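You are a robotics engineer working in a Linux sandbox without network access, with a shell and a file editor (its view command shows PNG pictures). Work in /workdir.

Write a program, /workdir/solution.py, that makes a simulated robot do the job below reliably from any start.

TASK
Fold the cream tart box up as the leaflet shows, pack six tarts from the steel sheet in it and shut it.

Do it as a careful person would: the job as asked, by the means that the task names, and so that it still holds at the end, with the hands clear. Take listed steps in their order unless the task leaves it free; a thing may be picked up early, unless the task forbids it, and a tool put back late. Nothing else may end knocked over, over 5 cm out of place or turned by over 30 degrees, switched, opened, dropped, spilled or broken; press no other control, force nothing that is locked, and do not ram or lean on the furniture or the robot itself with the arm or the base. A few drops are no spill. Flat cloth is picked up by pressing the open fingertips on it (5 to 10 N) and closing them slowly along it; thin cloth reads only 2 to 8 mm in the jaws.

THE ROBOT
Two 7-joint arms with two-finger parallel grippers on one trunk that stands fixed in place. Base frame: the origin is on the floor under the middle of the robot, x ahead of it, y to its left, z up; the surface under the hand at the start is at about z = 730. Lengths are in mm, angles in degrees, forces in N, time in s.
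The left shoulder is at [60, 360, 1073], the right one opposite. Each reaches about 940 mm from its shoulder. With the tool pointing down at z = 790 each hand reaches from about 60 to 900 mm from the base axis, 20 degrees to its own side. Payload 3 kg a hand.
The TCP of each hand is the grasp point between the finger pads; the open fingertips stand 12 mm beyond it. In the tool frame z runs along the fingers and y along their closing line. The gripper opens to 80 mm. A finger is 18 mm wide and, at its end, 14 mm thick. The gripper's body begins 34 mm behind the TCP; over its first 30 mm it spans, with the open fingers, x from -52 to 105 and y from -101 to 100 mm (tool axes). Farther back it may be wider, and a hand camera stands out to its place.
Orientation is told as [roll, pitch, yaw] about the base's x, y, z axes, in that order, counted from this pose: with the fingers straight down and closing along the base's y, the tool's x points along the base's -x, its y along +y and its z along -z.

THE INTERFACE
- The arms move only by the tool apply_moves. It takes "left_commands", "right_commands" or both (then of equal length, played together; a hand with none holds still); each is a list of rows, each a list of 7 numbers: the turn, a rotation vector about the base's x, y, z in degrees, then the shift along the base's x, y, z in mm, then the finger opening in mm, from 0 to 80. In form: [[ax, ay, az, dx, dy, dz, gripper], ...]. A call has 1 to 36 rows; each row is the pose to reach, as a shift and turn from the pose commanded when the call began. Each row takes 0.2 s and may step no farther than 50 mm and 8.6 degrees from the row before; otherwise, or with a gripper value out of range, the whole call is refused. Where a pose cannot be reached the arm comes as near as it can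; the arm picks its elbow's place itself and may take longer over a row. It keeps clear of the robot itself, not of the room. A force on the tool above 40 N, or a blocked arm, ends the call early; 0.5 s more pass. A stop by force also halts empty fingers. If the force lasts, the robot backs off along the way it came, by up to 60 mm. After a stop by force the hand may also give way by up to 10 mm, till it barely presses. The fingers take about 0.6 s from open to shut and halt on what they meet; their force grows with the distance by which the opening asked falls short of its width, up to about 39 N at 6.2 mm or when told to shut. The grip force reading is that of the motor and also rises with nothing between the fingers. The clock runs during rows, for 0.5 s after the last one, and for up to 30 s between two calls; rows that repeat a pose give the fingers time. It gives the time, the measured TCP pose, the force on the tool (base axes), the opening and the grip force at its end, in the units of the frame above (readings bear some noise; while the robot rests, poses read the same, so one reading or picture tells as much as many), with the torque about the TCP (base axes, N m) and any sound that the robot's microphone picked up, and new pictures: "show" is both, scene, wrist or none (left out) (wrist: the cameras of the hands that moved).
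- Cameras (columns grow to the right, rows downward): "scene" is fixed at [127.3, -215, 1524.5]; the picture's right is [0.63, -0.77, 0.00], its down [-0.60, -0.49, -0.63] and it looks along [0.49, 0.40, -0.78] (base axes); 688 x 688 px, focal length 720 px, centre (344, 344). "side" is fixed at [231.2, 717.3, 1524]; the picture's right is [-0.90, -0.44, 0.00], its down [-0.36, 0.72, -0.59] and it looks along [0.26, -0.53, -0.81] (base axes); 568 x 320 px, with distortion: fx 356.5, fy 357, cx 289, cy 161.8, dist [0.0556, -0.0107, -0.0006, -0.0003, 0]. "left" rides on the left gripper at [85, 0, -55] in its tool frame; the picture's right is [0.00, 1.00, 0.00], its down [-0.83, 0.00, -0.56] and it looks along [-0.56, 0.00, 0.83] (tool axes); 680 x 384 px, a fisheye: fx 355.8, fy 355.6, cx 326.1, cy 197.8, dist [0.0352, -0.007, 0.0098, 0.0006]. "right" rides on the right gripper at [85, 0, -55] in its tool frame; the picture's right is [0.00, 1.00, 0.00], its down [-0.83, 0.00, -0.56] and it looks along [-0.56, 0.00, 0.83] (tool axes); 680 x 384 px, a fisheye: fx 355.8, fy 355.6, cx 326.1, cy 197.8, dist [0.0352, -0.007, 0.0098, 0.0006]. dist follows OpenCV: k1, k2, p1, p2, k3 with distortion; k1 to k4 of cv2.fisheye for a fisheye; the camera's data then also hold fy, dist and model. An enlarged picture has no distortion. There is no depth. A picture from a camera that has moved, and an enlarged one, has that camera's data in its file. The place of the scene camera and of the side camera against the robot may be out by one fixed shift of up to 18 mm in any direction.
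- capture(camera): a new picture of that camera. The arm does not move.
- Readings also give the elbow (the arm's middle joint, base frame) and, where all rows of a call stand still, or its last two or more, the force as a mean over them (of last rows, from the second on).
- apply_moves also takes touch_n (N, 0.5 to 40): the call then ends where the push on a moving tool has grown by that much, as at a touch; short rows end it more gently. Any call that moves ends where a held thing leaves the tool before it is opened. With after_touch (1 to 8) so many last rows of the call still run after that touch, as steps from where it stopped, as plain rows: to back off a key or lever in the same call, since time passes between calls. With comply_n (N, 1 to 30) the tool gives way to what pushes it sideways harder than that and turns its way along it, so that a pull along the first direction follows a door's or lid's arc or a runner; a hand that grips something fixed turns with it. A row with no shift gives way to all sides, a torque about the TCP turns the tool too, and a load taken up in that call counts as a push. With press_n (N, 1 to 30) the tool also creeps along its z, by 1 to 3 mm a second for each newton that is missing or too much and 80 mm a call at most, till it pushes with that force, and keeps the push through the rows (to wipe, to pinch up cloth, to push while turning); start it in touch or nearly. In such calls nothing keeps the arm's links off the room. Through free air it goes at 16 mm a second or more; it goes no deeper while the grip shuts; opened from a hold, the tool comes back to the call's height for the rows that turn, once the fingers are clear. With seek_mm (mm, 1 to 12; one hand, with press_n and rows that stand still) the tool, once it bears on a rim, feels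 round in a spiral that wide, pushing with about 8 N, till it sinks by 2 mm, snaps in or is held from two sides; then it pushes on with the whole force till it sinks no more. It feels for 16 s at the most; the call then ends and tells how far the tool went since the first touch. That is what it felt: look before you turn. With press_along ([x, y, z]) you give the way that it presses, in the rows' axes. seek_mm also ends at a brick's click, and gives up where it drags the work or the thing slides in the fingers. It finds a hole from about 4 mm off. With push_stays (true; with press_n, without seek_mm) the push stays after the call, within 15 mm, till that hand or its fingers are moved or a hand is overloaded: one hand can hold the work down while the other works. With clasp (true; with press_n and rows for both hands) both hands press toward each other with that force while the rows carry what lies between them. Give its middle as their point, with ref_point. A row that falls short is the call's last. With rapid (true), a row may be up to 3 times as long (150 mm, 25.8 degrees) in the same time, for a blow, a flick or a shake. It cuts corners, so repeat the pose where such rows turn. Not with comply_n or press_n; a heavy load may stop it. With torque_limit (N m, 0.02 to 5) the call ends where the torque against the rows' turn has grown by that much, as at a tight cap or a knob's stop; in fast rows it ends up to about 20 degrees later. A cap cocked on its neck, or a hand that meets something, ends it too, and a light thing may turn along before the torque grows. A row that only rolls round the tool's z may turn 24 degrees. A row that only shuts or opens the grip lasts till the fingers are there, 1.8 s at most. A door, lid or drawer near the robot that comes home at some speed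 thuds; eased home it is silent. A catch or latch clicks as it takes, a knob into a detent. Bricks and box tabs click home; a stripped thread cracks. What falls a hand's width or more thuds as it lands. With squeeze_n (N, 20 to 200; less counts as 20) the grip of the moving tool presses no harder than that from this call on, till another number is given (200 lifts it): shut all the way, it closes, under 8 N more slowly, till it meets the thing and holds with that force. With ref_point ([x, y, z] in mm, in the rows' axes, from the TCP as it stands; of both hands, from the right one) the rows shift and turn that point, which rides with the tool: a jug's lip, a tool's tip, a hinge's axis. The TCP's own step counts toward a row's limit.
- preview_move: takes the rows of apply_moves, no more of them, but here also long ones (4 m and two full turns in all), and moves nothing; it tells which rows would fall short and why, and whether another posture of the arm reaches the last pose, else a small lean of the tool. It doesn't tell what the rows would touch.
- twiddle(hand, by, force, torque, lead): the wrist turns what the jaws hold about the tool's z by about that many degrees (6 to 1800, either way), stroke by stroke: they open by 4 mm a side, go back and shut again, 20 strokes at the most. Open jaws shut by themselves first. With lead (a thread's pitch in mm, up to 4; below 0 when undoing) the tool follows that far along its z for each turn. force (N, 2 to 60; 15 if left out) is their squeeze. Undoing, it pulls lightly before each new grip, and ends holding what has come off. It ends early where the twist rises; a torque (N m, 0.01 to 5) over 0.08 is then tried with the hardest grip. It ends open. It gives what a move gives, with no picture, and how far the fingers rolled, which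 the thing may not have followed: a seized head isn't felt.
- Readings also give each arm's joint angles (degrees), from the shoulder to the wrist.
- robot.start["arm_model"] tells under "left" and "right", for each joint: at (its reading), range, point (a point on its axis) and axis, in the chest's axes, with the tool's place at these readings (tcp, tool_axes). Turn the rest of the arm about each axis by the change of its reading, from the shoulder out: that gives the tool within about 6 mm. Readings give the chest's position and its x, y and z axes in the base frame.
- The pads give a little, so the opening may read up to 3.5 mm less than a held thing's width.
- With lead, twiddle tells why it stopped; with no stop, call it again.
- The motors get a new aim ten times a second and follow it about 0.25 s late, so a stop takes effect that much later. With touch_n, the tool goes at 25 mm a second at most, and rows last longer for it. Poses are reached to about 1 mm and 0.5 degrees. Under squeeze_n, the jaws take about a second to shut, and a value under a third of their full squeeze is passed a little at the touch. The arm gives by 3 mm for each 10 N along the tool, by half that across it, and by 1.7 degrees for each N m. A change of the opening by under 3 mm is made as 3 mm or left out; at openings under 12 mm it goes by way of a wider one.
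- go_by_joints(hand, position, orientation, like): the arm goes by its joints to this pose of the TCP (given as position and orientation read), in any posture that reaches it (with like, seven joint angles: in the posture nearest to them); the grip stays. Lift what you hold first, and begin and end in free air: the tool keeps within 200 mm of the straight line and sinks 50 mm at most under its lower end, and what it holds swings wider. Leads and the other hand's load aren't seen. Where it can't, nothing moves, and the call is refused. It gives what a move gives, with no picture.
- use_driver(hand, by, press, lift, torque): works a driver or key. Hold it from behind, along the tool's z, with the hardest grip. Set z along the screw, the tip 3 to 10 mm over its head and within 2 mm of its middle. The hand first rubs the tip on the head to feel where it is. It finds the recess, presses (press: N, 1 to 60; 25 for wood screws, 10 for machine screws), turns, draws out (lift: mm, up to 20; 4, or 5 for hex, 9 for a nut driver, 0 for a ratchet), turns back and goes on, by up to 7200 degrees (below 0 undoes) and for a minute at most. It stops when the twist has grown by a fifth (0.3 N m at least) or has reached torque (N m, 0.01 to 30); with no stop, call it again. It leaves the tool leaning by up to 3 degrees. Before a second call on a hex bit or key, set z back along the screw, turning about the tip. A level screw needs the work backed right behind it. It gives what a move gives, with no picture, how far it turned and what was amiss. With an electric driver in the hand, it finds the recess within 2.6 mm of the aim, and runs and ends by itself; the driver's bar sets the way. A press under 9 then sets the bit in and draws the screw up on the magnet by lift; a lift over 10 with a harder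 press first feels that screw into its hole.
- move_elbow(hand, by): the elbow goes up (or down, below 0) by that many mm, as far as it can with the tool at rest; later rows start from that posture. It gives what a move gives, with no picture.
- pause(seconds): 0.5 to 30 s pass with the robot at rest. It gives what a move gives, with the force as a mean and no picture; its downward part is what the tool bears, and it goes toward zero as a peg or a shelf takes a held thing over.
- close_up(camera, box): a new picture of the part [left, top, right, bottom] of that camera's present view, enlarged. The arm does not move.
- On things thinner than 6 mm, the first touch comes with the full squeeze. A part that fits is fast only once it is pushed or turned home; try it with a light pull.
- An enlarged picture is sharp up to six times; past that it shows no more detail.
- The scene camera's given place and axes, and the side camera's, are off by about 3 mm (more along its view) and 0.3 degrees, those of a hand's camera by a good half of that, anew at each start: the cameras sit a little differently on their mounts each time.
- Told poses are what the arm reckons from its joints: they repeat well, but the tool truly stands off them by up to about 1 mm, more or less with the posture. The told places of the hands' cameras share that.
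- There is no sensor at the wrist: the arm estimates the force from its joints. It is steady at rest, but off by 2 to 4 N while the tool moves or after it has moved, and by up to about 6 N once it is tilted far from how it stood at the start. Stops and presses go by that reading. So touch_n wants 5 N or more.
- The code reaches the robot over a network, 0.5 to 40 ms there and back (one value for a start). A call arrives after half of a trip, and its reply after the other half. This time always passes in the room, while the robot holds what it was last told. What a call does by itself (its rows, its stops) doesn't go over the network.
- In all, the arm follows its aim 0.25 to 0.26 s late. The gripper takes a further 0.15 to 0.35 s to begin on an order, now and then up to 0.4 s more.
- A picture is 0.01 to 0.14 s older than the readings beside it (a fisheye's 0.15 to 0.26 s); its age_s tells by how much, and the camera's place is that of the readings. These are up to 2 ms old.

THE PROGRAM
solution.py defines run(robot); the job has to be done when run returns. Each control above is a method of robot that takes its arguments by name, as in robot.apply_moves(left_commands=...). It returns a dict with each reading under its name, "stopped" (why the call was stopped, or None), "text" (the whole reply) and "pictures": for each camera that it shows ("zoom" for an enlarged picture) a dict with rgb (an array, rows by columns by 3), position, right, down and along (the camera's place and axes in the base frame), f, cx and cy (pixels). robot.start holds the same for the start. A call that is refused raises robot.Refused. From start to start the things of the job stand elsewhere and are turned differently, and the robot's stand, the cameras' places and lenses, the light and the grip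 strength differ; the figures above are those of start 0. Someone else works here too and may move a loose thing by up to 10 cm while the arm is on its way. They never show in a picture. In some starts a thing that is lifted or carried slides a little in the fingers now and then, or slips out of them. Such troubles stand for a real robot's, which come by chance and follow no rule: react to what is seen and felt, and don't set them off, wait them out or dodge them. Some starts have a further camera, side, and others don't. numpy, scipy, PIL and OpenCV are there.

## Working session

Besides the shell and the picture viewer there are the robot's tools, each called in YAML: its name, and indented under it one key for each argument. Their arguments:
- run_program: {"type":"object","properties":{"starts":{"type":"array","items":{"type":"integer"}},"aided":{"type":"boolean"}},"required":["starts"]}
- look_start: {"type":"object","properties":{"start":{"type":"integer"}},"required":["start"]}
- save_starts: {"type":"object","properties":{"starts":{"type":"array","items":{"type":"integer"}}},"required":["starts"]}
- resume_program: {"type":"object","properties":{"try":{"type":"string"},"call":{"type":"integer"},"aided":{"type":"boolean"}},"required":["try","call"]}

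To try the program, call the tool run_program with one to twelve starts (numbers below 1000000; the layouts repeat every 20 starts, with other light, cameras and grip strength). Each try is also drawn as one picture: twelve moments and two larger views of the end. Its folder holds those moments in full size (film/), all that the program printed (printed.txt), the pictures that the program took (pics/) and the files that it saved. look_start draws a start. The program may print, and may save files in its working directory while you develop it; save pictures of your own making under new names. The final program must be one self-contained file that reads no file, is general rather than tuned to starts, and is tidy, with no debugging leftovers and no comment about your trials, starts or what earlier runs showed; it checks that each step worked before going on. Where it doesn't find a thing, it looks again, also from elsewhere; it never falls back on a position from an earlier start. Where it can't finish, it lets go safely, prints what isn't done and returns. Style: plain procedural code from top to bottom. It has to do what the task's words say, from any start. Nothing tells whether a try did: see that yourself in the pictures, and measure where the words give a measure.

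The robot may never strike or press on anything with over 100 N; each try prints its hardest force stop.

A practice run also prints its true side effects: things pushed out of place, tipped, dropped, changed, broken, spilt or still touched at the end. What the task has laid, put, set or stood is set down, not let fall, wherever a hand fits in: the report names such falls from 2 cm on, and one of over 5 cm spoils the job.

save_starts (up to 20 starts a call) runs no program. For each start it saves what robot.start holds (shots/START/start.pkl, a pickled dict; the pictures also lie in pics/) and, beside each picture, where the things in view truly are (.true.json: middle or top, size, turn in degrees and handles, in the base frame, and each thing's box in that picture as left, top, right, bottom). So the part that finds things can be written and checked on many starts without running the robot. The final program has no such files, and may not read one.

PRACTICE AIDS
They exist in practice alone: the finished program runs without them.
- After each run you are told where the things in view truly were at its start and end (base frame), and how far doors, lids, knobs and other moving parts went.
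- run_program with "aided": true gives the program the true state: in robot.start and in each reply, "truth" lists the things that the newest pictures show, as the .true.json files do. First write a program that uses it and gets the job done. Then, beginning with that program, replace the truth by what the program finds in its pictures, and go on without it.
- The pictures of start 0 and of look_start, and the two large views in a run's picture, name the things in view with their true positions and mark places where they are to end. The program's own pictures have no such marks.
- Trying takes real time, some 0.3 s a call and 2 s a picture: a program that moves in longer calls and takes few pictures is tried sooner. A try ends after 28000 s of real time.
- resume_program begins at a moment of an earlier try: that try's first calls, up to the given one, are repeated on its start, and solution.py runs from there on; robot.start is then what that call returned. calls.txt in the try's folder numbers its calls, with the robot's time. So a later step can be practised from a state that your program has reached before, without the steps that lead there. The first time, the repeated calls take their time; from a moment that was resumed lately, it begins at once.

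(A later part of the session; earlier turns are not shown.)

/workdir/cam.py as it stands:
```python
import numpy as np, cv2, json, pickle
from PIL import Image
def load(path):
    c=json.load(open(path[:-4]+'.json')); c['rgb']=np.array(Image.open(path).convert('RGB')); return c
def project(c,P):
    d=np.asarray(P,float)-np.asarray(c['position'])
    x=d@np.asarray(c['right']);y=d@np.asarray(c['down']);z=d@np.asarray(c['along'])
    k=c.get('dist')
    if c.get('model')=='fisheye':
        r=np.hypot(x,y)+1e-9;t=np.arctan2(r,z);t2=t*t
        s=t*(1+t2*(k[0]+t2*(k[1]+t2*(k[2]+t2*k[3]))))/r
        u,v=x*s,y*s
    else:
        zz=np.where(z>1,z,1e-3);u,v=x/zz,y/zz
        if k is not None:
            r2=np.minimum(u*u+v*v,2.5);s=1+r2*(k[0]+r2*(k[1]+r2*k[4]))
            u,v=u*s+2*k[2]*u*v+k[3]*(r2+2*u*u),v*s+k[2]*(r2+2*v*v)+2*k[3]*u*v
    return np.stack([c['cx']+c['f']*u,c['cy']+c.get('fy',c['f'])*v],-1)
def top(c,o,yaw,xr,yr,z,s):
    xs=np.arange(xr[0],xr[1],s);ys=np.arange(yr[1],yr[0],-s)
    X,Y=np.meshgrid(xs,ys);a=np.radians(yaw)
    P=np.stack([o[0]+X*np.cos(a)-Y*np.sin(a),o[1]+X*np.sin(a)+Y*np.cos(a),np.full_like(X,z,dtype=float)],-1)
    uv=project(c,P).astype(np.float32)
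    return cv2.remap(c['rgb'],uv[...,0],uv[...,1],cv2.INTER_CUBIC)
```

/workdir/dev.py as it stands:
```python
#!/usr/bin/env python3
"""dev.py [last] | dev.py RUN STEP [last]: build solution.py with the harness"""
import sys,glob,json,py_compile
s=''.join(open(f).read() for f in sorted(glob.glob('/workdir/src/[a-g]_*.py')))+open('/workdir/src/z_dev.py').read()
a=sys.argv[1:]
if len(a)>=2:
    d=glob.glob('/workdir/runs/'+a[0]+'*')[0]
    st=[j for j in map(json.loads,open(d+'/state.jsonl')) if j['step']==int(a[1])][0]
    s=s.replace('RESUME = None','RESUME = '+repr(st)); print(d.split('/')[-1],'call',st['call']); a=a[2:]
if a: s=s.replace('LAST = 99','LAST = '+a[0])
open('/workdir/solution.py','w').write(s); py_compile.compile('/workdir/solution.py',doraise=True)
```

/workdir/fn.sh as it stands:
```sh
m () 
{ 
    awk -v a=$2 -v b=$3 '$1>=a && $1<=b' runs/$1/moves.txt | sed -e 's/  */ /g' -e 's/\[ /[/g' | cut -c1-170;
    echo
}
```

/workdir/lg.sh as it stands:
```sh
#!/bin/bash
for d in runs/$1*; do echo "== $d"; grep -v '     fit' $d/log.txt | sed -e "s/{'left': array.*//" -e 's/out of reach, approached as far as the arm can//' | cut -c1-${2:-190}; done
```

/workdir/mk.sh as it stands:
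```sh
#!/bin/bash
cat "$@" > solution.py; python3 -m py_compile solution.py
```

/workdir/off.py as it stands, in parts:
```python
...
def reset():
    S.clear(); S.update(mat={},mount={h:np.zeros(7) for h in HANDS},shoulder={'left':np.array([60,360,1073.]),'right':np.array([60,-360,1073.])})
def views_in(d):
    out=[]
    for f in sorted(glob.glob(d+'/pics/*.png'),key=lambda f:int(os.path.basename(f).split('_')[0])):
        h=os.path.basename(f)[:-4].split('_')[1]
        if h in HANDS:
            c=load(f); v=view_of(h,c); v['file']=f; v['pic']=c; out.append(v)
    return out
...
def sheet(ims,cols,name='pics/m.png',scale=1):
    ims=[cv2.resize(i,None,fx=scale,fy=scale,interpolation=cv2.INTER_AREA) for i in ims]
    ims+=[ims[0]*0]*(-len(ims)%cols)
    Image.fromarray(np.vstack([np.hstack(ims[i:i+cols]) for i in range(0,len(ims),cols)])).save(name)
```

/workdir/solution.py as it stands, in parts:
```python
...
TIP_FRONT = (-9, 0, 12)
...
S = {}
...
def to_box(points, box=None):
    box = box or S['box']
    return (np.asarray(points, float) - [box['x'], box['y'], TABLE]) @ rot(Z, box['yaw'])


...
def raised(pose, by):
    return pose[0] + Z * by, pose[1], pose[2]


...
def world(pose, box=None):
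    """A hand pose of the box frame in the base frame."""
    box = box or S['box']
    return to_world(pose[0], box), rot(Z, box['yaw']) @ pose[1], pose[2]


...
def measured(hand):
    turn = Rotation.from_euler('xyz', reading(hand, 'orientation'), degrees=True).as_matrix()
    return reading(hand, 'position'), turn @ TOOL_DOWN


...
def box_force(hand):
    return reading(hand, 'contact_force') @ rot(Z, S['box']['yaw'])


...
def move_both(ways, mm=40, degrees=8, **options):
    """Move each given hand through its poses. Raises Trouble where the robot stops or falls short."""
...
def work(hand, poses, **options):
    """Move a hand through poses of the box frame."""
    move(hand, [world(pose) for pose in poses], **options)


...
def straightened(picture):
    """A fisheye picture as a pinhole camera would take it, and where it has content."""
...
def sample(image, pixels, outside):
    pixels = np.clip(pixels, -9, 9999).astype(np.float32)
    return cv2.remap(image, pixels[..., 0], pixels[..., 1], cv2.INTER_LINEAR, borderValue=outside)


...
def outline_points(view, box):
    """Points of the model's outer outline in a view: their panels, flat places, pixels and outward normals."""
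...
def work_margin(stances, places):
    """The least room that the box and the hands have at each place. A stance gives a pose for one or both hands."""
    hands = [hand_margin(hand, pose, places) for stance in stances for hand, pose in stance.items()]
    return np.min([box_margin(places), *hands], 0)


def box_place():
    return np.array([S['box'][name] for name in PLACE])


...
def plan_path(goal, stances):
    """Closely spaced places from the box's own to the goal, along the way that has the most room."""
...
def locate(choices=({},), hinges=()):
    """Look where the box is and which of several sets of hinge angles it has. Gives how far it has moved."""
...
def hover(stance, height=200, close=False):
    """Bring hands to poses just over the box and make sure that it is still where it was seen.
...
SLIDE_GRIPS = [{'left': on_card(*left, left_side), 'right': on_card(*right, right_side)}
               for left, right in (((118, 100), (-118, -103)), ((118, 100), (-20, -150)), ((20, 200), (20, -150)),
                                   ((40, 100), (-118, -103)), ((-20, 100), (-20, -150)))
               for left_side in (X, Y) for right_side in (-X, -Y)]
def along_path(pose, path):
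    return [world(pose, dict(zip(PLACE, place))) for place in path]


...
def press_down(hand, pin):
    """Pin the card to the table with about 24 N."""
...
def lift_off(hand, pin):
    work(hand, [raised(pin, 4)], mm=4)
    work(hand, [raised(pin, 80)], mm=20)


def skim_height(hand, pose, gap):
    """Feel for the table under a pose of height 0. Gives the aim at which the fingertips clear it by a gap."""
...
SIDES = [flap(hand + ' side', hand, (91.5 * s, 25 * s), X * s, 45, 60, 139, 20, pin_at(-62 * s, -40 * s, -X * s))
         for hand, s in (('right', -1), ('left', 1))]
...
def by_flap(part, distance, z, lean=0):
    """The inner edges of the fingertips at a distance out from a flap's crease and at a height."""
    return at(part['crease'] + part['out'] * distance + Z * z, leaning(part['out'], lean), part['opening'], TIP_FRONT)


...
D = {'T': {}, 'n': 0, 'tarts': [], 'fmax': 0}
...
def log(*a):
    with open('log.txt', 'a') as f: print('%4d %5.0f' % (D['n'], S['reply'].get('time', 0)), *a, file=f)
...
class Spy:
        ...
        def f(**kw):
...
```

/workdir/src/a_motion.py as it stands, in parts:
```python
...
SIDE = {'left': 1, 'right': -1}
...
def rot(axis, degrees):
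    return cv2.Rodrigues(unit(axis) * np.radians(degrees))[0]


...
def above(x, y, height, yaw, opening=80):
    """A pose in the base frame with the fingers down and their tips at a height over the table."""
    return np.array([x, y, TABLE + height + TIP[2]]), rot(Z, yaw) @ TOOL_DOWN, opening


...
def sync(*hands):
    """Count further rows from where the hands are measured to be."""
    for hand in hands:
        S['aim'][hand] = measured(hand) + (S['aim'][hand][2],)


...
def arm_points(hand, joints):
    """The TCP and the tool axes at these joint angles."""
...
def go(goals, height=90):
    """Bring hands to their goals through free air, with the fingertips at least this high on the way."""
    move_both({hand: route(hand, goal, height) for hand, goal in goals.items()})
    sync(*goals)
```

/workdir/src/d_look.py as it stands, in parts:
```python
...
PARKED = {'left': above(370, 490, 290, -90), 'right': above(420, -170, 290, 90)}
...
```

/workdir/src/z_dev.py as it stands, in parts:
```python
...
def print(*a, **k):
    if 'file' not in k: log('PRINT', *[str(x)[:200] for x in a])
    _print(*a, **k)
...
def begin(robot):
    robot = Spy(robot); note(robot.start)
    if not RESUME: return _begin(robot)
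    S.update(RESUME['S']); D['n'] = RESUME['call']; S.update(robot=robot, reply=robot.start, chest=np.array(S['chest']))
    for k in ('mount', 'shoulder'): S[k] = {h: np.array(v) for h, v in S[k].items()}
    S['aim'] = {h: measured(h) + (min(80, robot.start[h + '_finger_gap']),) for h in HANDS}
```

View /workdir/runs/070_start25/film.png

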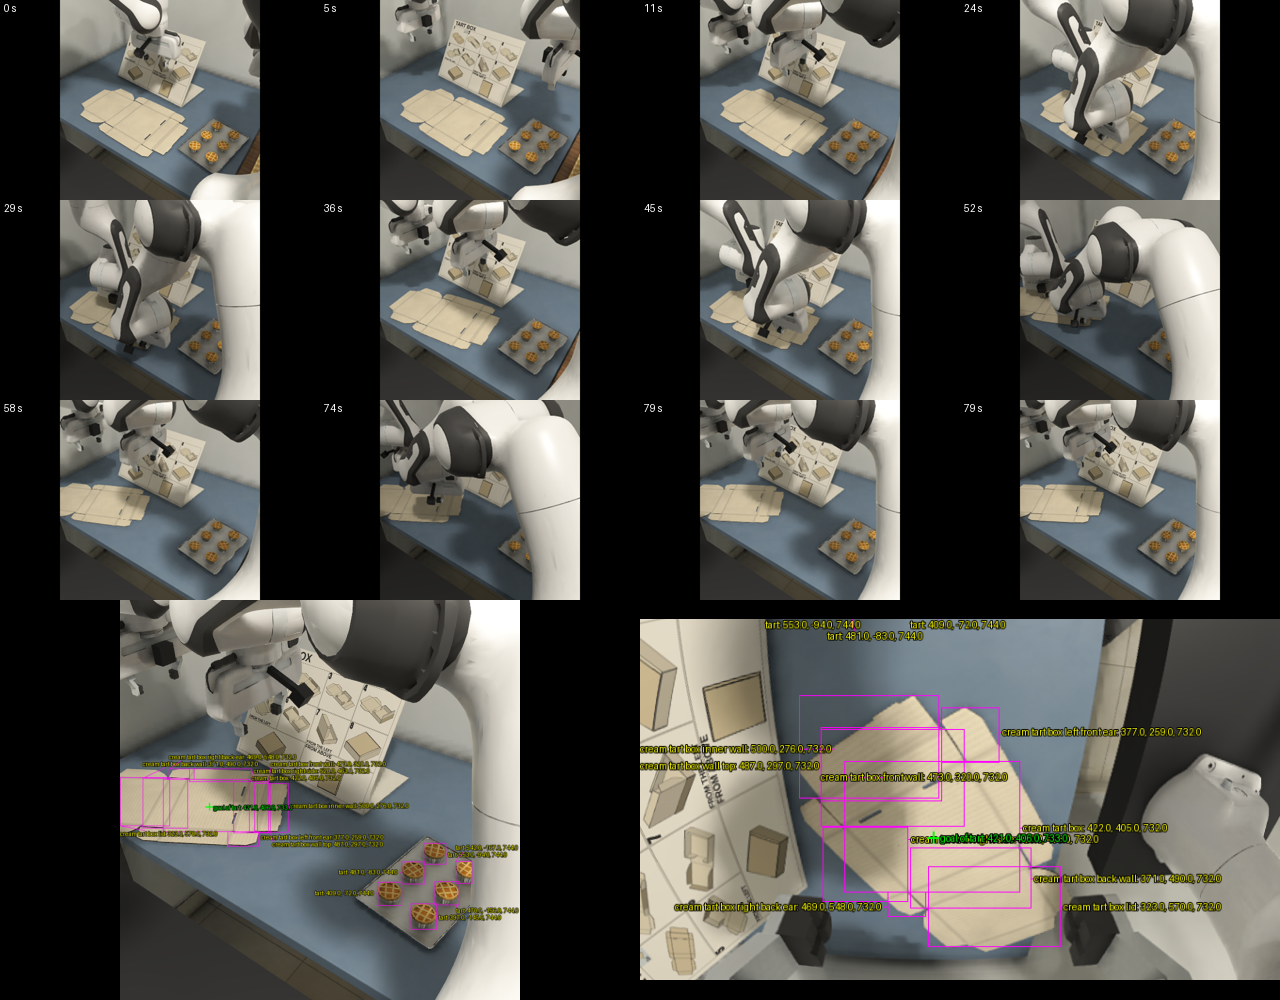

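```bash
cd /workdir; cat > t8.py <<'E'
exec(open('off.py').read())
reset(); d='runs/070_start26'; st=[json.loads(l) for l in open(d+'/state.jsonl')][-1]['S']
S.update(st); S['mount']={h:np.array(v) for h,v in st['mount'].items()}
V=views_in(d)[-2:]
box={**S['box'],'x':412.8,'y':227.0,'yaw':16.6}
ims=[]
for v in V:
    im=straightened(v['pic'])[0].astype(np.uint8).copy()
    _,_,spots,normals=outline_points(v,box)
    inner,outer=sample(v['warmth'],spots[:,None]+normals[:,None]*[[-4],[4]],0.6).T
    for p,i,o in zip(spots,inner,outer):
        c=(255,0,0) if i<0.3 else (255,0,255) if 0.95<o<1.5 else (0,255,0) if i>0.8 and o<0.3 else (255,255,0)
        cv2.circle(im,tuple(int(round(x)) for x in p),2,c,-1)
    ims.append(im[20:500,130:790])
sheet(ims,2)
E
python3 t8.py
cat > src/t_x.py <<'E'


def steps():
    yield (experiment,)

def angle_of(name):
    S['robot'].capture(camera='right'); return D['T'][name]['now']

def experiment():
    if S['edge']<300 and S['leaflet'][0]<650:
        goal=np.array([422.,410,33]); line=np.linspace(box_place(),goal,6)
        grip=max(SLIDE_GRIPS,key=lambda g:min(work_margin([g],line).min(),15)); path=plan_path(goal,[grip])
        hover({hand: raised(pose, 70) for hand, pose in grip.items()})
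        move_both({hand: [world(raised(pose, 4))] for hand, pose in grip.items()}, mm=15)
        move_both({hand: [world(raised(pose, -2.5))] for hand, pose in grip.items()}, mm=1.8)
        for i in range(0,len(path),2):
            try: move_both({hand: along_path(raised(pose, -2.5), path[i:i+2]) for hand, pose in grip.items()}, mm=12, degrees=2.2)
            except Trouble: log(S['reply']['text']); break
        return
    S['box']={'x':471.3,'y':188.2,'yaw':19.3}
    part=SIDES[0]; hand,pinning,length='right','left',45
    for name,p,zs,leans in (('base',9,(.8,2,3.1,4.7,6.3,8.5),(2.3,5.7,9,14,15,15)),('nolean',9,(.8,2,3.1,4.7,6.3,8.5),(0,)*6),('p13',13,(.8,2,3.1,4.7,6.3,8.5),(2.3,5.7,9,14,15,15)),
                            ('p6',6,(.8,2,3.1,4.7,6.3,8.5),(2.3,5.7,9,14,15,15)),('leanfirst',9,(0,.5,1.5,3,5,8),(2.5,5,8,10,10,10)),('neg',9,(.8,2,3.1,4.7,6.3,8.5),(-5,)*6)):
        hover({hand: by_flap(part, length + 5, 75), pinning: raised(part['pin'], 72)})
        press_down(pinning, part['pin'])
        l0=min(0,leans[0])
        z = skim_height(hand, by_flap(part, length + 5, 0,l0), 0.7)
        work(hand, [by_flap(part, length + 3, z,l0), by_flap(part, length - p, z,l0)], mm=2.2)
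        out=[]
        for h,l in [(0,l0)]+list(zip(zs,leans)):
            work(hand,[by_flap(part,np.sqrt(45**2-h*h)-p,z+h,l)])
            q,A=measured(hand); t=to_box(q+A@TIP_FRONT); f=box_force(hand)
            out.append('x%.1f z%.1f F%.0f,%.0f a%.1f'%(t[0],t[2],f[0],f[2],angle_of('right side')))
        log(name,'z0 %.1f'%z,' | '.join(out))
        work(hand,[by_flap(part,length+8,9),by_flap(part,length+8,75)],mm=10); lift_off(pinning,part['pin'])
        locate()
E
cat > devx.sh <<'E'
#!/bin/bash
./dev.py $1 $2; cat ${3:-src/t_x.py} >> solution.py; python3 -m py_compile solution.py
E
chmod +x devx.sh; ./devx.sh 070_start33 1
```

```text
070_start33 call 12
```

View /workdir/pics/m.png

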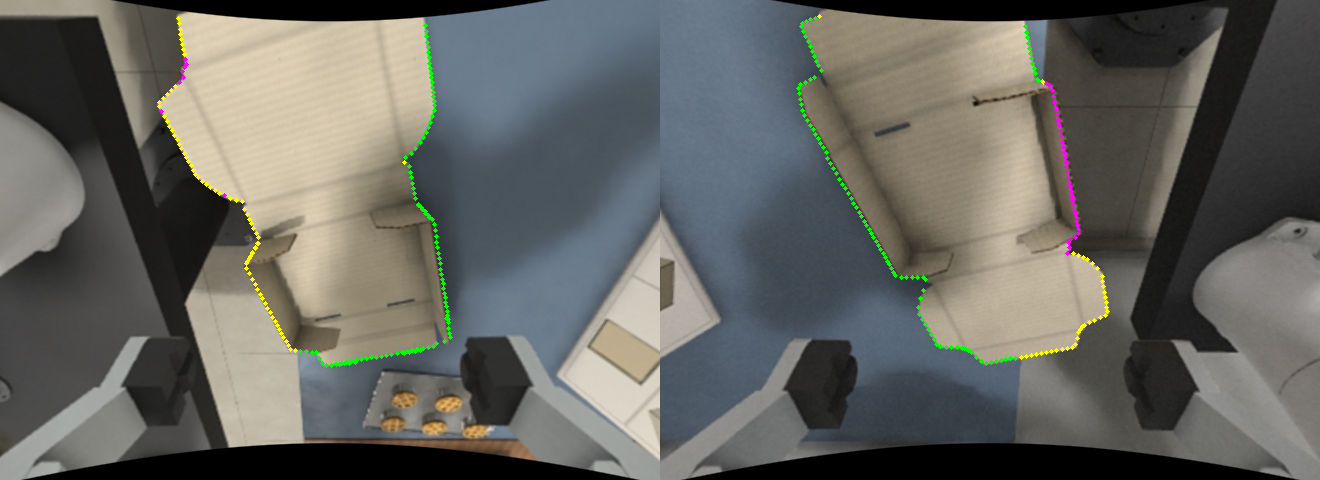

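resume_program:
  try: "070_start33"
  call: 22
  aided: true

```text
start 33: the program ran to its end; ended at 186 s after 159 calls; force stops 0; side effects: none; picture: runs/071_start33/film.png
truly, at the start (base frame, mm): cream tart box middle [538.0, 154.0, 731.0], turned 34.0 degrees; tart middle [364.0, -165.0, 744.0], turned 94.0 degrees; cream tart box inside top [537.0, 155.0, 733.0], turned 34.0 degrees; tart middle [432.0, -192.0, 744.0], turned 144.0 degrees; tart middle [391.0, -96.0, 744.0], turned 69.0 degrees; tart middle [500.0, -218.0, 744.0], turned -166.0 degrees; tart middle [527.0, -149.0, 744.0], turned 169.0 degrees; tart middle [459.0, -123.0, 744.0], turned 119.0 degrees; cream tart box right side middle [632.0, 218.0, 731.0], turned to 0.0 degrees (shut 90.0, open 0.0); basket middle [455.0, -425.0, 748.0], turned -90.0 degrees; cream tart box right back ear middle [576.0, 299.0, 731.0], turned to 0.0 degrees (shut 90.0, open 0.0); cream tart box right front ear middle [690.0, 134.0, 731.0], turned to -0.0 degrees (shut 90.0, open 0.0); steel sheet middle [446.0, -157.0, 734.0], turned -111.0 degrees; cream tart box back wall middle [482.0, 236.0, 731.0], turned to -0.0 degrees (shut 90.0, open 0.0); cream tart box front wall middle [594.0, 72.0, 731.0], turned to -0.0 degrees (shut 90.0, open 0.0); cream tart box wall top middle [609.0, 50.0, 731.0], turned to -0.0 degrees (shut 90.0, open 0.0)
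truly, at the end (base frame, mm): cream tart box middle [476.0, 187.0, 731.0], turned 20.0 degrees; tart middle [364.0, -165.0, 744.0], turned 94.0 degrees; cream tart box inside top [476.0, 189.0, 733.0], turned 20.0 degrees; tart middle [432.0, -192.0, 744.0], turned 144.0 degrees; tart middle [391.0, -96.0, 744.0], turned 69.0 degrees; tart middle [500.0, -218.0, 744.0], turned -166.0 degrees; tart middle [527.0, -149.0, 744.0], turned 169.0 degrees; tart middle [459.0, -123.0, 744.0], turned 119.0 degrees; cream tart box left side middle [369.0, 149.0, 732.0], turned to 0.9 degrees (shut 90.0, open 0.0); cream tart box right side middle [584.0, 226.0, 732.0], turned to 0.1 degrees (shut 90.0, open 0.0); cream tart box right back ear middle [550.0, 319.0, 732.0], turned to 0.2 degrees (shut 90.0, open 0.0); cream tart box back wall middle [443.0, 281.0, 732.0], turned to 0.0 degrees (shut 90.0, open 0.0); cream tart box left front ear middle [404.0, 53.0, 732.0], turned to -0.0 degrees (shut 90.0, open 0.0); cream tart box left back ear middle [336.0, 242.0, 732.0], turned to 0.1 degrees (shut 90.0, open 0.0); cream tart box right front ear middle [618.0, 130.0, 732.0], turned to 0.1 degrees (shut 90.0, open 0.0); cream tart box front wall middle [510.0, 94.0, 732.0], turned to 0.0 degrees (shut 90.0, open 0.0)
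truly, parts that move: cream tart box right side turns from 90 (shut) to 0 (open) degrees: 0 at the start, 0 to 0.1 on the way, 0.1 at the end; cream tart box right back ear turns from 90 (shut) to 0 (open) degrees: 0 at the start, 0 to 0.2 on the way, 0.2 at the end; cream tart box right front ear turns from 90 (shut) to 0 (open) degrees: -0 at the start, -0 to 0.1 on the way, 0.1 at the end; cream tart box back wall turns from 90 (shut) to 0 (open) degrees: -0 at the start, -0 to 0.1 on the way, 0 at the end; cream tart box front wall turns from 90 (shut) to 0 (open) degrees: -0 at the start, -0 to -0 on the way, 0 at the end; cream tart box wall top turns from 90 (shut) to 0 (open) degrees: -0 at the start, -0 to -0 on the way, -0 at the end; cream tart box right lid wing turns from 90 (shut) to 0 (open) degrees: 0 at the start, 0 to 0 on the way, 0 at the end; cream tart box lid flap turns from 90 (shut) to 0 (open) degrees: 0 at the start, 0 to 0 on the way, 0 at the end
Not done: a hand fell short of its aim
```

```bash
cd /workdir; ./lg.sh 071 260; ./devx.sh 070_start25 1
```

```text
== runs/071_start33
  22    46    !!  ['right hand : row 7 (row 7: the arm would meet the other arm; short by 4.0 mm and 0.0 degrees)']
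  36    53 base z0 0.3 x-133.6 z0.5 F-4,1 a0.0 | x-133.4 z1.3 F-3,-0 a0.3 | x-133.0 z2.6 F-2,-1 a1.0 | x-132.8 z3.6 F-2,-1 a2.1 | x-131.0 z5.6 F2,-0 a1.3 | x-131.5 z7.1 F2,-1 a1.3 | x-131.3 z8.9 F1,-1 a1.3
  42    62   located moved 1.5 (472.4 187.9 19.6)  | TRUE (473 189 20 t0) rs=1
  52    74    !!  ['right hand : row 7 (row 7: the arm would meet the other arm; short by 5.0 mm and 0.0 degrees)']
  66    81 nolean z0 0.3 x-133.6 z0.5 F-3,-0 a0.6 | x-133.5 z0.5 F-3,-0 a0.6 | x-133.5 z2.2 F-1,-2 a1.7 | x-133.3 z2.8 F-1,-2 a1.9 | x-133.2 z4.9 F-0,-1 a1.9 | x-131.3 z7.2 F3,-2 a1.3 | x-131.9 z7.1 F3,-1 a1.3
  73    90   located moved 0.8 (472.9 188.1 19.7)  | TRUE (474 188 20 t0) rs=1
  83   103    !!  ['right hand : row 5 (row 5: the arm would meet the other arm; short by 4.0 mm and 0.0 degrees)']
  97   109 p13 z0 1.4 x-135.3 z1.7 F-0,-2 a1.3 | x-135.5 z2.4 F0,0 a1.3 | x-135.0 z3.6 F1,0 a1.3 | x-135.0 z4.2 F1,1 a1.3 | x-134.9 z6.3 F2,-1 a1.3 | x-134.7 z7.4 F2,0 a1.2 | x-134.9 z9.5 F1,-0 a1.2
 103   118   located moved 1.6 (474.1 187.3 19.6)  | TRUE (475 188 20 t0) rs=1
 113   130    !!  ['right hand : row 6 (row 6: the arm would meet the other arm; short by 5.0 mm and 0.0 degrees)']
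 127   137 p6 z0 0.7 x-135.1 z1.5 F0,2 a1.2 | x-134.9 z1.9 F1,0 a1.2 | x-134.7 z3.0 F-1,0 a1.2 | x-134.5 z4.1 F-0,0 a1.1 | x-133.8 z6.3 F0,-1 a1.1 | x-134.5 z7.7 F1,-0 a1.1 | x-134.0 z9.9 F1,-1 a1.1
 133   146   located moved 0.8 (474.8 187.0 19.7)  | TRUE (476 188 20 t0) rs=1
 143   158    !!  ['right hand : row 6 (row 6: the arm would meet the other arm; short by 5.0 mm and 0.0 degrees)']
 157   165 leanfirst z0 0.8 x-135.4 z1.3 F1,-1 a1.1 | x-134.6 z1.0 F1,-1 a0.9 | x-134.6 z1.9 F1,2 a0.9 | x-135.1 z2.8 F3,0 a0.9 | x-135.0 z4.5 F4,2 a0.9 | x-134.5 z5.7 F3,1 a0.9 | x-133.9 z9.0 F2,0 a0.9
 163   174   located moved 0.8 (475.4 187.0 19.8)  | TRUE (476 188 20 t0) rs=1
 170   182    !!  ['right hand : row 3 (row 3: the arm would meet the other arm; short by 14.0 mm and 1.0 degrees)']
 171   186 PRINT Not done: a hand fell short of its aim
070_start25 call 12
```

resume_program:
  try: "070_start25"
  call: 12
  aided: true

```text
start 25: the program ran to its end; ended at 32 s after 11 calls; force stops 1, the hardest at 40 N; side effects: tart box back is still touched; tart box left front ear is still touched; picture: runs/072_start25/film.png
truly, at the start (base frame, mm): cream tart box middle [411.0, 174.0, 731.0], turned -2.0 degrees; tart middle [553.0, -94.0, 744.0], turned -74.0 degrees; cream tart box inside top [412.0, 176.0, 733.0], turned -2.0 degrees; tart middle [409.0, -72.0, 744.0], turned 26.0 degrees; tart middle [397.0, -145.0, 744.0], turned 1.0 degrees; tart middle [470.0, -156.0, 744.0], turned -49.0 degrees; tart middle [481.0, -83.0, 744.0], turned -24.0 degrees; tart middle [542.0, -167.0, 744.0], turned -99.0 degrees; cream tart box right side middle [526.0, 171.0, 731.0], turned to 0.0 degrees (shut 90.0, open 0.0); cream tart box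 right back ear middle [528.0, 270.0, 731.0], turned to 0.0 degrees (shut 90.0, open 0.0); cream tart box right front ear middle [522.0, 69.0, 731.0], turned to -0.0 degrees (shut 90.0, open 0.0); leaflet middle [703.0, 292.0, 863.0], turned -96.0 degrees; cream tart box back wall middle [414.0, 274.0, 731.0], turned to -0.0 degrees (shut 90.0, open 0.0); cream tart box front wall middle [409.0, 75.0, 731.0], turned to -0.0 degrees (shut 90.0, open 0.0); cream tart box wall top middle [408.0, 49.0, 731.0], turned to -0.0 degrees (shut 90.0, open 0.0); basket middle [455.0, -375.0, 748.0], turned -90.0 degrees
truly, at the end (base frame, mm): cream tart box middle [416.0, 273.0, 732.0], turned 16.0 degrees; tart middle [553.0, -94.0, 744.0], turned -74.0 degrees; cream tart box inside top [415.0, 275.0, 733.0], turned 16.0 degrees; tart middle [409.0, -72.0, 744.0], turned 26.0 degrees; tart middle [397.0, -145.0, 744.0], turned 1.0 degrees; tart middle [470.0, -156.0, 744.0], turned -49.0 degrees; tart middle [481.0, -83.0, 744.0], turned -24.0 degrees; tart middle [542.0, -167.0, 744.0], turned -99.0 degrees; cream tart box left front ear middle [334.0, 144.0, 732.0], turned to 0.0 degrees (shut 90.0, open 0.0); cream tart box back wall middle [389.0, 369.0, 732.0], turned to -0.0 degrees (shut 90.0, open 0.0); cream tart box right back ear middle [499.0, 399.0, 732.0], turned to 0.1 degrees (shut 90.0, open 0.0); cream tart box lid middle [363.0, 459.0, 731.0], turned to 0.0 degrees (shut 90.0, open 0.0); cream tart box left side middle [306.0, 242.0, 732.0], turned to -0.0 degrees (shut 90.0, open 0.0); cream tart box right lid wing middle [463.0, 490.0, 732.0], turned to 0.1 degrees (shut 90.0, open 0.0); cream tart box front wall middle [443.0, 178.0, 732.0], turned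 to 0.1 degrees (shut 90.0, open 0.0); cream tart box wall top middle [450.0, 153.0, 732.0], turned to -0.0 degrees (shut 90.0, open 0.0)
truly, parts that move: cream tart box right side turns from 90 (shut) to 0 (open) degrees: 0 at the start, 0 to 0 on the way, 0 at the end; cream tart box right back ear turns from 90 (shut) to 0 (open) degrees: 0 at the start, 0 to 0.1 on the way, 0.1 at the end; cream tart box right front ear turns from 90 (shut) to 0 (open) degrees: -0 at the start, -0 to -0 on the way, -0 at the end; cream tart box back wall turns from 90 (shut) to 0 (open) degrees: -0 at the start, -0 to -0 on the way, -0 at the end; cream tart box front wall turns from 90 (shut) to 0 (open) degrees: -0 at the start, -0 to 0.1 on the way, 0.1 at the end; cream tart box wall top turns from 90 (shut) to 0 (open) degrees: -0 at the start, -0 to -0 on the way, -0 at the end; cream tart box right lid wing turns from 90 (shut) to 0 (open) degrees: 0 at the start, 0 to 0.1 on the way, 0.1 at the end; cream tart box lid flap turns from 90 (shut) to 0 (open) degrees: 0 at the start, 0 to 0 on the way, 0 at the end
The box is folded, packed and shut.
```

```bash
cd /workdir; . fn.sh; ./lg.sh 072 260; m 072_start25 13 60
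```

```text
== runs/072_start25
  23    31    !! stopped in row 2 (right hand): the force on the tool passed its limit at 40 N (the readings are from after the stop); the commanded pose is now the me []
  23    32 time: 32.1
left_position: [415.0, 386.0, 745.5]
left_orientation: [0.0, -0.1, -160.9]
left_contact_force: [-0.8, 2.5, 1.0]
left_ft_torque: [-0.22, -0.02, 0.02]
left_finger_gap: 0.0
left_finger_force: 33.6
left_joint angles: [3.5, 21.7, -0.4, 158.0, 31.0, 0.4, -188.7]
left_elbow: [253.0, 349.0, 1336.1]
right_position: [332.8, 143.0, 745.7]
right_orientation: [0.0, 0.0, 19.3]
right_contact_force: [-3.9, -1.3, -1.9]
right_ft_torque: [0.12, -0.32, -0.1]
right_finger_gap: 0.6
right_finger_force: 0.1
right_joint angles: [54.9, 37.7, 5.8, 119.3, -9.0, 23.4, 48.5]
right_elbow: [201.9, -144.0, 1273.1]
left joints allow a turn about the tool's z of: [100.0, -340.0]
right joints allow a turn about the tool's z of: [110.0, -290.0]
chest position: [-0.1, -0.2, 1073.0]
chest axes: [[1.0, 0.0001, 0.0001], [-0.0001, 1.0, -0.0001], [-0.0001, 0.0001, 1.0]]
stops so far: 1, the hardest at 40 N
stopped in row 2 (right hand): the force on the tool passed its limit at 40 N (the readings are from after the stop); the commanded pose is now the measured one
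  23    32 PRINT The box is folded, packed and shut.
13 22.7 go L* [40.3 100.4 72.9] F [-1.1 2.1 1. ] g0.0/33.8 q3 -25 ey 298 | R* [-117.9 -102.9 73. ] F [-0.6 0.4 -0.4] g0.0/32.7 q3 2 ey -203 | 
16 24.5 experiment L* [39.8 99.7 6.6] F [-0.6 2.3 -0.7] g0.0/33.1 q3 -9 ey 275 | R* [-118.2 -103.3 6.6] F [-1.3 0.4 -0.8] g0.0/32.9 q3 2 ey -162 | 
17 25.8 experiment L* [40.3 99.3 3.1] F [-2. 0.9 7.1] g0.0/33.7 q3 -6 ey 282 | R* [-118.2 -102.8 3.3] F [-3.1 -1.4 6.6] g0.0/32.9 q3 2 ey -160 | 
18 26.9 experiment L* [33.4 110.9 3.3] F [1.8 -3.5 6. ] g0.0/33.1 q3 -4 ey 291 | R* [-111.8 -100.1 3.4] F [-5.2 1.2 6.6] g0.0/33.6 q3 2 ey -161 | 
19 28.2 experiment L* [21. 133.7 3.4] F [1. -3.3 9.4] g0.0/33.1 q3 -4 ey 300 | R* [-99.4 -92.2 3.3] F [-3.2 -3.2 7.7] g0.0/32.5 q3 4 ey -161 | 
20 29.1 experiment L* [14.8 155. 3.2] F [1.8 -2.7 8.9] g0.0/32.9 q3 -2 ey 317 | R* [-92.6 -78.1 3.4] F [-4.2 -5.2 8.3] g0.0/32.4 q3 4 ey -157 | 
21 30.1 experiment L* [9. 175.7 3.4] F [1.6 -3.8 8.3] g0.0/33.5 q3 -2 ey 327 | R* [-87. -61.5 3.5] F [-3.2 -0.7 6. ] g0.0/32.8 q3 5 ey -152 | 
22 31.0 experiment L* [3. 196.4 3.2] F [0.1 -5.1 9.2] g0.0/34.1 q3 0 ey 341 | R* [-81.4 -45.6 3.4] F [-3.5 -3.3 7.8] g0.0/32.5 q3 5 ey -147 | 
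23 32.1 experiment L* [-2.1 212.2 3.5] F [-0.9 2.5 1. ] g0.0/33.6 q3 -0 ey 349 | R* [-77.4 -33. 3.7] F [-3.9 -1.4 -1.9] g0.6/0.1 q3 6 ey -144 | 
```

```bash
cd /workdir; cat > t9.py <<'E'
exec(open('off.py').read())
reset()
def fk(h,q):
    m=S['arms'][h]; P=np.array(list(m['point'])+[m['tcp']],float); A=np.array(m['axis'],float)
    for i in range(7):
        R=rot(A[i],q[i]-m['at'][i]); P[i+1:]=(P[i+1:]-P[i])@R.T+P[i]; A[i+1:]=A[i+1:]@R.T
    return P+S['chest'],A
def phi(h,q):
    P,A=fk(h,q); a=(P[0]-P[7])[:2]; b=(P[5]-P[7])[:2]
    return -SIDE[h]*np.degrees(np.arctan2(a[0]*b[1]-a[1]*b[0],a@b))
for s in (20,26):
    G=json.load(open(f'runs/069_start{s}/guard.json')); S['arms']=G['arms']; S['chest']=np.array(G['chest'])
    for o in G['out'][2::3]:
        if o['name'] in('right side','right wing'): print(o['name'],round(o['box']['yaw']),'phi %.0f'%phi('left',o['q']['left']),o['k'],fk('left',o['q']['left'])[0][3].round())
low,high=np.array(S['arms']['left']['range'],float).T
for xy in ((350,300),(350,450),(450,200),(450,450),(560,300),(560,470),(680,350)):
    p,R,_=above(*xy,200,-140); q=np.array([0,25,0,120,0,40,-140.]); line=''
    for ph in (0,20,35,50):
        def mis(j):
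            t,T=arm_points('left',j); return np.r_[t-p,300*Rotation.from_matrix(T@R.T).as_rotvec(),phi('left',j)-ph]
        q0=q if ph==0 else q0
        r=least_squares(mis,q,bounds=(low,high)); q=r.x
        if ph==0: q0=q
        dev=np.array([arm_points('left',q0+(q-q0)*t)[0]-p for t in np.linspace(0,1,9)])
        line+=' | %s ey %d dev %d %d%s'%(q[[0,1,2,4]].round().astype(int),fk('left',q)[0][3][1],np.hypot(*dev[:,:2].T).max(),dev[:,2].min(),'' if r.cost<1 else '!')
    print(xy,line)
E
python3 t9.py
```

```text
right side 48 phi 39 None [ 281.  453. 1295.]
right side 48 phi 21 85.0 [ 266.  369. 1326.]
right side 48 phi -1 35.0 [ 247.  298. 1333.]
right side 37 phi 42 95.0 [ 227.  458. 1336.]
right side 37 phi 24 55.0 [ 223.  385. 1354.]
right side 37 phi 0 15.0 [ 214.  329. 1359.]
right wing 91 phi -58 -15.0 [   6.  141. 1308.]
right wing 91 phi 34 None [ 181.  348. 1376.]
right wing 91 phi -3 85.0 [ 158.  307. 1380.]
right side 25 phi 40 65.0 [ 248.  466. 1318.]
right side 25 phi 22 30.0 [ 242.  386. 1343.]
right side 25 phi 1 -5.0 [ 232.  328. 1349.]
right side 40 phi 41 None [ 249.  414. 1334.]
right side 40 phi 23 90.0 [ 226.  343. 1354.]
right side 40 phi 0 45.0 [ 204.  292. 1358.]
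right wing 54 phi 39 65.0 [ 256.  478. 1306.]
right wing 54 phi 21 30.0 [ 253.  394. 1334.]
right wing 54 phi 1 -5.0 [ 244.  332. 1341.]
right wing 54 phi 40 65.0 [ 229.  478. 1326.]
right wing 54 phi 22 25.0 [ 232.  401. 1348.]
right wing 54 phi 1 -15.0 [ 228.  344. 1353.]
(350, 300)  | [ 12 -34   0   0] ey 382 dev 0 0 | [ 39 -39 -34 -29] ey 484 dev 0 0 | [ 58 -51 -56 -49] ey 578 dev 1 0 | [ 75 -83 -72 -70] ey 679 dev 18 0
(350, 450)  | [-17 -32   0   0] ey 330 dev 0 0 | [ 11 -37 -34 -28] ey 431 dev 0 0 | [ 30 -49 -56 -49] ey 525 dev 1 0 | [ 48 -81 -72 -70] ey 641 dev 19 0
(450, 200)  | [23 -9  0  0] ey 348 dev 0 0 | [ 85 -20 -65 -27] ey 442 dev 6 0 | [ 98 -38 -78 -49] ey 528 dev 13 0 | [108 -78 -80 -75] ey 626 dev 46 0
(450, 450)  | [-13 -13   0   0] ey 362 dev 0 0 | [ 41 -22 -57 -27] ey 461 dev 4 0 | [ 57 -39 -73 -48] ey 553 dev 10 0 | [ 69 -76 -79 -73] ey 671 dev 38 0
(560, 300)  | [6 3 1 0] ey 348 dev 0 0 | [-73  20  80 -28] ey 452 dev 16 -46 | [-77  41  87 -51] ey 547 dev 53 -103 | [-71  99 103 -89] ey 633 dev 213 -199
(560, 470)  | [-13   5   1   0] ey 383 dev 0 0 | [-89  21  77 -28] ey 486 dev 15 -44 | [-94  42  86 -51] ey 581 dev 52 -103 | [-89  99 103 -89] ey 674 dev 213 -200
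(680, 350)  | [ 1 21  0  0] ey 357 dev 0 0 | [-47  32  53 -31] ey 468 dev 12 -33 | [-62  58  79 -61] ey 565 dev 66 -110 | [-62  93 101 -90] ey 600 dev 187 -186!
```

```bash
cd /workdir; cat > src/t_x.py <<'E'


def run(robot):
    begin(robot)
    def st(tag):
        r=S['reply']; print(tag,'t %.1f'%r['time'],np.round(r['left_joint angles']).astype(int),np.round(r['left_elbow']).astype(int),np.round(r['left_position'],1),[l[:150] for l in r['text'].split('\n') if 'elbow' in l and '_elbow' not in l],file=open('g.txt','a'))
    def el(by):
        S['reply']=robot.move_elbow(hand='left',by=by); sync('left'); st('  by %d'%by)
    go({'right':PARKED['right']},200)
    for x,y,yaw in ((450,300,-140),(560,300,-160),(560,330,-100),(400,400,-140)):
        go({'left':above(x,y,60,yaw)},80); st('at')
        el(100); el(-15); el(-25); el(100)
        go({'left':above(x,y,60,yaw+15)},60); st('yaw+15'); el(-20); el(100)
        go({'left':above(x,y,60,yaw)},60); st('yaw-15'); el(-20); el(100)
E
./mk.sh src/[a-g]_*.py src/t_x.py
```

```text
(no output)
```

run_program:
  starts: [20]
  aided: true

```text
start 20: the program ran to its end; ended at 73 s after 45 calls; force stops 0; side effects: none; picture: runs/073_start20/film.png
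truly, at the start (base frame, mm): cream tart box middle [540.0, 284.0, 731.0], turned -22.0 degrees; tart middle [479.0, 15.0, 744.0], turned 94.0 degrees; cream tart box inside top [540.0, 286.0, 733.0], turned -22.0 degrees; tart middle [557.0, -53.0, 744.0], turned 169.0 degrees; tart middle [484.0, -59.0, 744.0], turned 119.0 degrees; tart middle [630.0, -48.0, 744.0], turned -141.0 degrees; tart middle [624.0, 26.0, 744.0], turned -166.0 degrees; tart middle [552.0, 21.0, 744.0], turned 144.0 degrees; cream tart box back wall middle [577.0, 376.0, 731.0], turned to -0.0 degrees (shut 90.0, open 0.0); cream tart box lid middle [613.0, 463.0, 731.0], turned to 0.0 degrees (shut 90.0, open 0.0); cream tart box left back ear middle [472.0, 419.0, 731.0], turned to 0.0 degrees (shut 90.0, open 0.0); cream tart box left lid wing middle [518.0, 505.0, 731.0], turned to 0.0 degrees (shut 90.0, open 0.0); cream tart box right back ear middle [683.0, 332.0, 731.0], turned to 0.0 degrees (shut 90.0, open 0.0); cream tart box right lid wing middle [710.0, 426.0, 731.0], turned to 0.0 degrees (shut 90.0, open 0.0); basket middle [605.0, -275.0, 748.0], turned -90.0 degrees; cream tart box left side middle [434.0, 327.0, 731.0], turned to 0.0 degrees (shut 90.0, open 0.0)
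truly, at the end (base frame, mm): cream tart box middle [540.0, 284.0, 731.0], turned -22.0 degrees; tart middle [479.0, 15.0, 744.0], turned 94.0 degrees; cream tart box inside top [540.0, 286.0, 733.0], turned -22.0 degrees; tart middle [557.0, -53.0, 744.0], turned 169.0 degrees; tart middle [484.0, -59.0, 744.0], turned 119.0 degrees; tart middle [630.0, -48.0, 744.0], turned -141.0 degrees; tart middle [624.0, 26.0, 744.0], turned -166.0 degrees; tart middle [552.0, 21.0, 744.0], turned 144.0 degrees; cream tart box left back ear middle [472.0, 419.0, 731.0], turned to 0.0 degrees (shut 90.0, open 0.0); cream tart box left side middle [434.0, 327.0, 731.0], turned to 0.0 degrees (shut 90.0, open 0.0); cream tart box left lid wing middle [518.0, 505.0, 731.0], turned to 0.0 degrees (shut 90.0, open 0.0); cream tart box left front ear middle [396.0, 233.0, 731.0], turned to -0.0 degrees (shut 90.0, open 0.0); cream tart box back wall middle [577.0, 376.0, 731.0], turned to -0.0 degrees (shut 90.0, open 0.0); cream tart box lid middle [613.0, 463.0, 731.0], turned to 0.0 degrees (shut 90.0, open 0.0); cream tart box front wall middle [502.0, 192.0, 731.0], turned to -0.0 degrees (shut 90.0, open 0.0); cream tart box wall top middle [492.0, 168.0, 731.0], turned to -0.0 degrees (shut 90.0, open 0.0)
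truly, parts that move: cream tart box back wall turns from 90 (shut) to 0 (open) degrees: -0 at the start, -0 to -0 on the way, -0 at the end; cream tart box lid turns from 90 (shut) to 0 (open) degrees: 0 at the start, 0 to 0 on the way, 0 at the end; cream tart box left back ear turns from 90 (shut) to 0 (open) degrees: 0 at the start, 0 to 0 on the way, 0 at the end; cream tart box left lid wing turns from 90 (shut) to 0 (open) degrees: 0 at the start, 0 to 0 on the way, 0 at the end; cream tart box right back ear turns from 90 (shut) to 0 (open) degrees: 0 at the start, 0 to 0 on the way, 0 at the end; cream tart box right lid wing turns from 90 (shut) to 0 (open) degrees: 0 at the start, 0 to 0 on the way, 0 at the end; cream tart box left side turns from 90 (shut) to 0 (open) degrees: 0 at the start, 0 to 0 on the way, 0 at the end; cream tart box lid flap turns from 90 (shut) to 0 (open) degrees: 0 at the start, 0 to 0 on the way, 0 at the end
```

```bash
cd /workdir; cat runs/073*/g.txt | sed 's/  */ /g' | cut -c1-200
```

```text
at t 8.7 [ 2 11 5 156 -5 12 -128] [ 203 346 1366] [449.9 299.9 802.3] []
 by 100 t 9.5 [ 2 11 5 156 -5 12 -128] [ 203 346 1366] [450. 299.9 802.4] []
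 by -15 t 11.3 [ -42 18 42 154 -42 18 -101] [ 211 423 1356] [450.1 300.1 801.8] []
 by -25 t 12.4 [-62 27 58 151 -61 27 -88] [ 209 488 1334] [450.1 300. 802. ] []
 by 100 t 13.8 [ -39 16 39 154 -38 16 -104] [ 210 413 1358] [450.2 299.3 801.8] []
yaw+15 t 15.7 [-35 16 36 154 -36 16 -91] [ 210 406 1359] [449.9 300.5 801.7] []
 by -20 t 16.9 [-56 24 54 152 -55 24 -77] [ 210 466 1343] [450.2 300.9 802.1] []
 by 100 t 18.1 [-42 17 42 153 -41 18 -87] [ 210 421 1357] [450.2 300.5 802.2] []
yaw-15 t 20.0 [ -45 18 44 153 -44 18 -100] [ 210 429 1355] [450.1 300.2 802.4] []
 by -20 t 21.2 [-59 26 56 151 -58 25 -90] [ 210 477 1338] [449.8 300.3 801.4] []
 by 100 t 22.7 [ -26 14 29 155 -27 14 -111] [ 208 389 1363] [449.9 299.9 801.9] []
at t 24.6 [ -27 26 30 134 -31 26 -131] [ 261 417 1324] [559.7 300.4 801.6] []
 by 100 t 25.6 [ -16 24 20 135 -20 23 -139] [ 259 387 1330] [559.8 299.9 801.8] []
 by -15 t 26.8 [ -32 28 35 134 -36 27 -128] [ 261 431 1320] [559.9 300.6 802. ] []
 by -25 t 27.9 [ -48 36 50 132 -52 34 -118] [ 261 487 1297] [560. 300.5 802.1] []
 by 100 t 29.5 [ -14 24 18 135 -18 23 -140] [ 259 382 1331] [560.1 299.4 802. ] []
yaw+15 t 31.4 [ -11 23 15 136 -15 23 -127] [ 258 375 1332] [559.9 300.9 802.1] []
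 by -20 t 32.7 [ -35 29 37 134 -38 28 -111] [ 261 439 1318] [559.9 301.3 802.1] []
 by 100 t 34.1 [ -10 23 15 136 -15 23 -128] [ 258 374 1332] [560. 300.6 802.2] []
yaw-15 t 36.0 [ -13 24 17 135 -18 24 -140] [ 259 380 1332] [559.7 300. 802.1] []
 by -20 t 37.3 [ -37 30 40 133 -42 30 -124] [ 262 447 1315] [559.6 300.2 801.6] []
 by 100 t 38.5 [ -18 24 22 135 -23 24 -136] [ 260 393 1329] [559.8 300. 801.6] []
at t 41.6 [-11 23 13 136 -13 22 -87] [ 256 379 1334] [559.9 329.7 802.1] []
 by 100 t 42.5 [-11 23 13 136 -13 22 -87] [ 255 379 1334] [559.9 329.8 802.2] []
 by -15 t 43.8 [-32 27 32 135 -33 26 -73] [ 256 432 1324] [559.9 330.2 802. ] []
 by -25 t 44.9 [-49 34 47 133 -50 33 -62] [ 252 488 1304] [559.9 330.2 801.9] []
 by 100 t 46.2 [-25 25 25 135 -26 24 -78] [ 256 413 1329] [560.1 329.5 802.4] []
yaw+15 t 48.1 [-22 24 22 136 -23 24 -66] [ 256 405 1330] [559.9 330.5 802. ] []
 by -20 t 49.4 [-44 31 42 134 -44 30 -51] [ 254 469 1312] [559.9 330.8 802. ] []
 by 100 t 50.5 [-28 26 28 135 -28 25 -62] [ 256 421 1327] [560.1 330.1 801.6] []
yaw-15 t 52.5 [-31 26 30 135 -31 25 -74] [ 256 428 1326] [560.1 330.1 802.2] []
 by -20 t 53.6 [-46 32 44 133 -47 31 -64] [ 253 477 1309] [560. 330.2 802.2] []
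 by 100 t 55.1 [-14 23 15 136 -15 22 -85] [ 255 386 1333] [560.3 330.2 802.3] []
at t 57.7 [ -32 7 20 165 -18 9 -134] [ 174 397 1377] [400.1 400.2 802.3] []
 by 100 t 58.5 [ -32 7 20 165 -18 9 -134] [ 174 397 1377] [400.2 400.1 802.4] []
 by -15 t 60.2 [ -73 15 54 161 -52 16 -110] [ 161 464 1366] [399.6 400.5 801.7] []
 by -25 t 61.3 [-89 26 66 159 -69 26 -99] [ 138 528 1342] [399.6 400.7 801.8] []
 by 100 t 63.3 [ -34 8 22 165 -20 9 -133] [ 174 400 1376] [399.5 399.8 801.9] []
yaw+15 t 65.2 [ -32 7 20 165 -16 8 -120] [ 175 397 1376] [399.8 400.9 801.8] []
 by -20 t 67.1 [-80 18 59 160 -59 18 -90] [ 154 486 1359] [399.8 401.2 801.9] []
 by 100 t 68.5 [ -48 9 33 164 -28 10 -112] [ 172 416 1375] [400. 400.8 801.6] []
yaw-15 t 70.5 [ -50 9 35 164 -32 10 -124] [ 171 418 1375] [400.3 399.8 802.5] []
 by -20 t 71.9 [ -82 20 61 160 -61 20 -103] [ 151 493 1357] [400.2 399.9 802.5] []
 by 100 t 73.2 [ -62 11 45 163 -41 12 -117] [ 167 437 1372] [400.4 399.4 802.6] []
```

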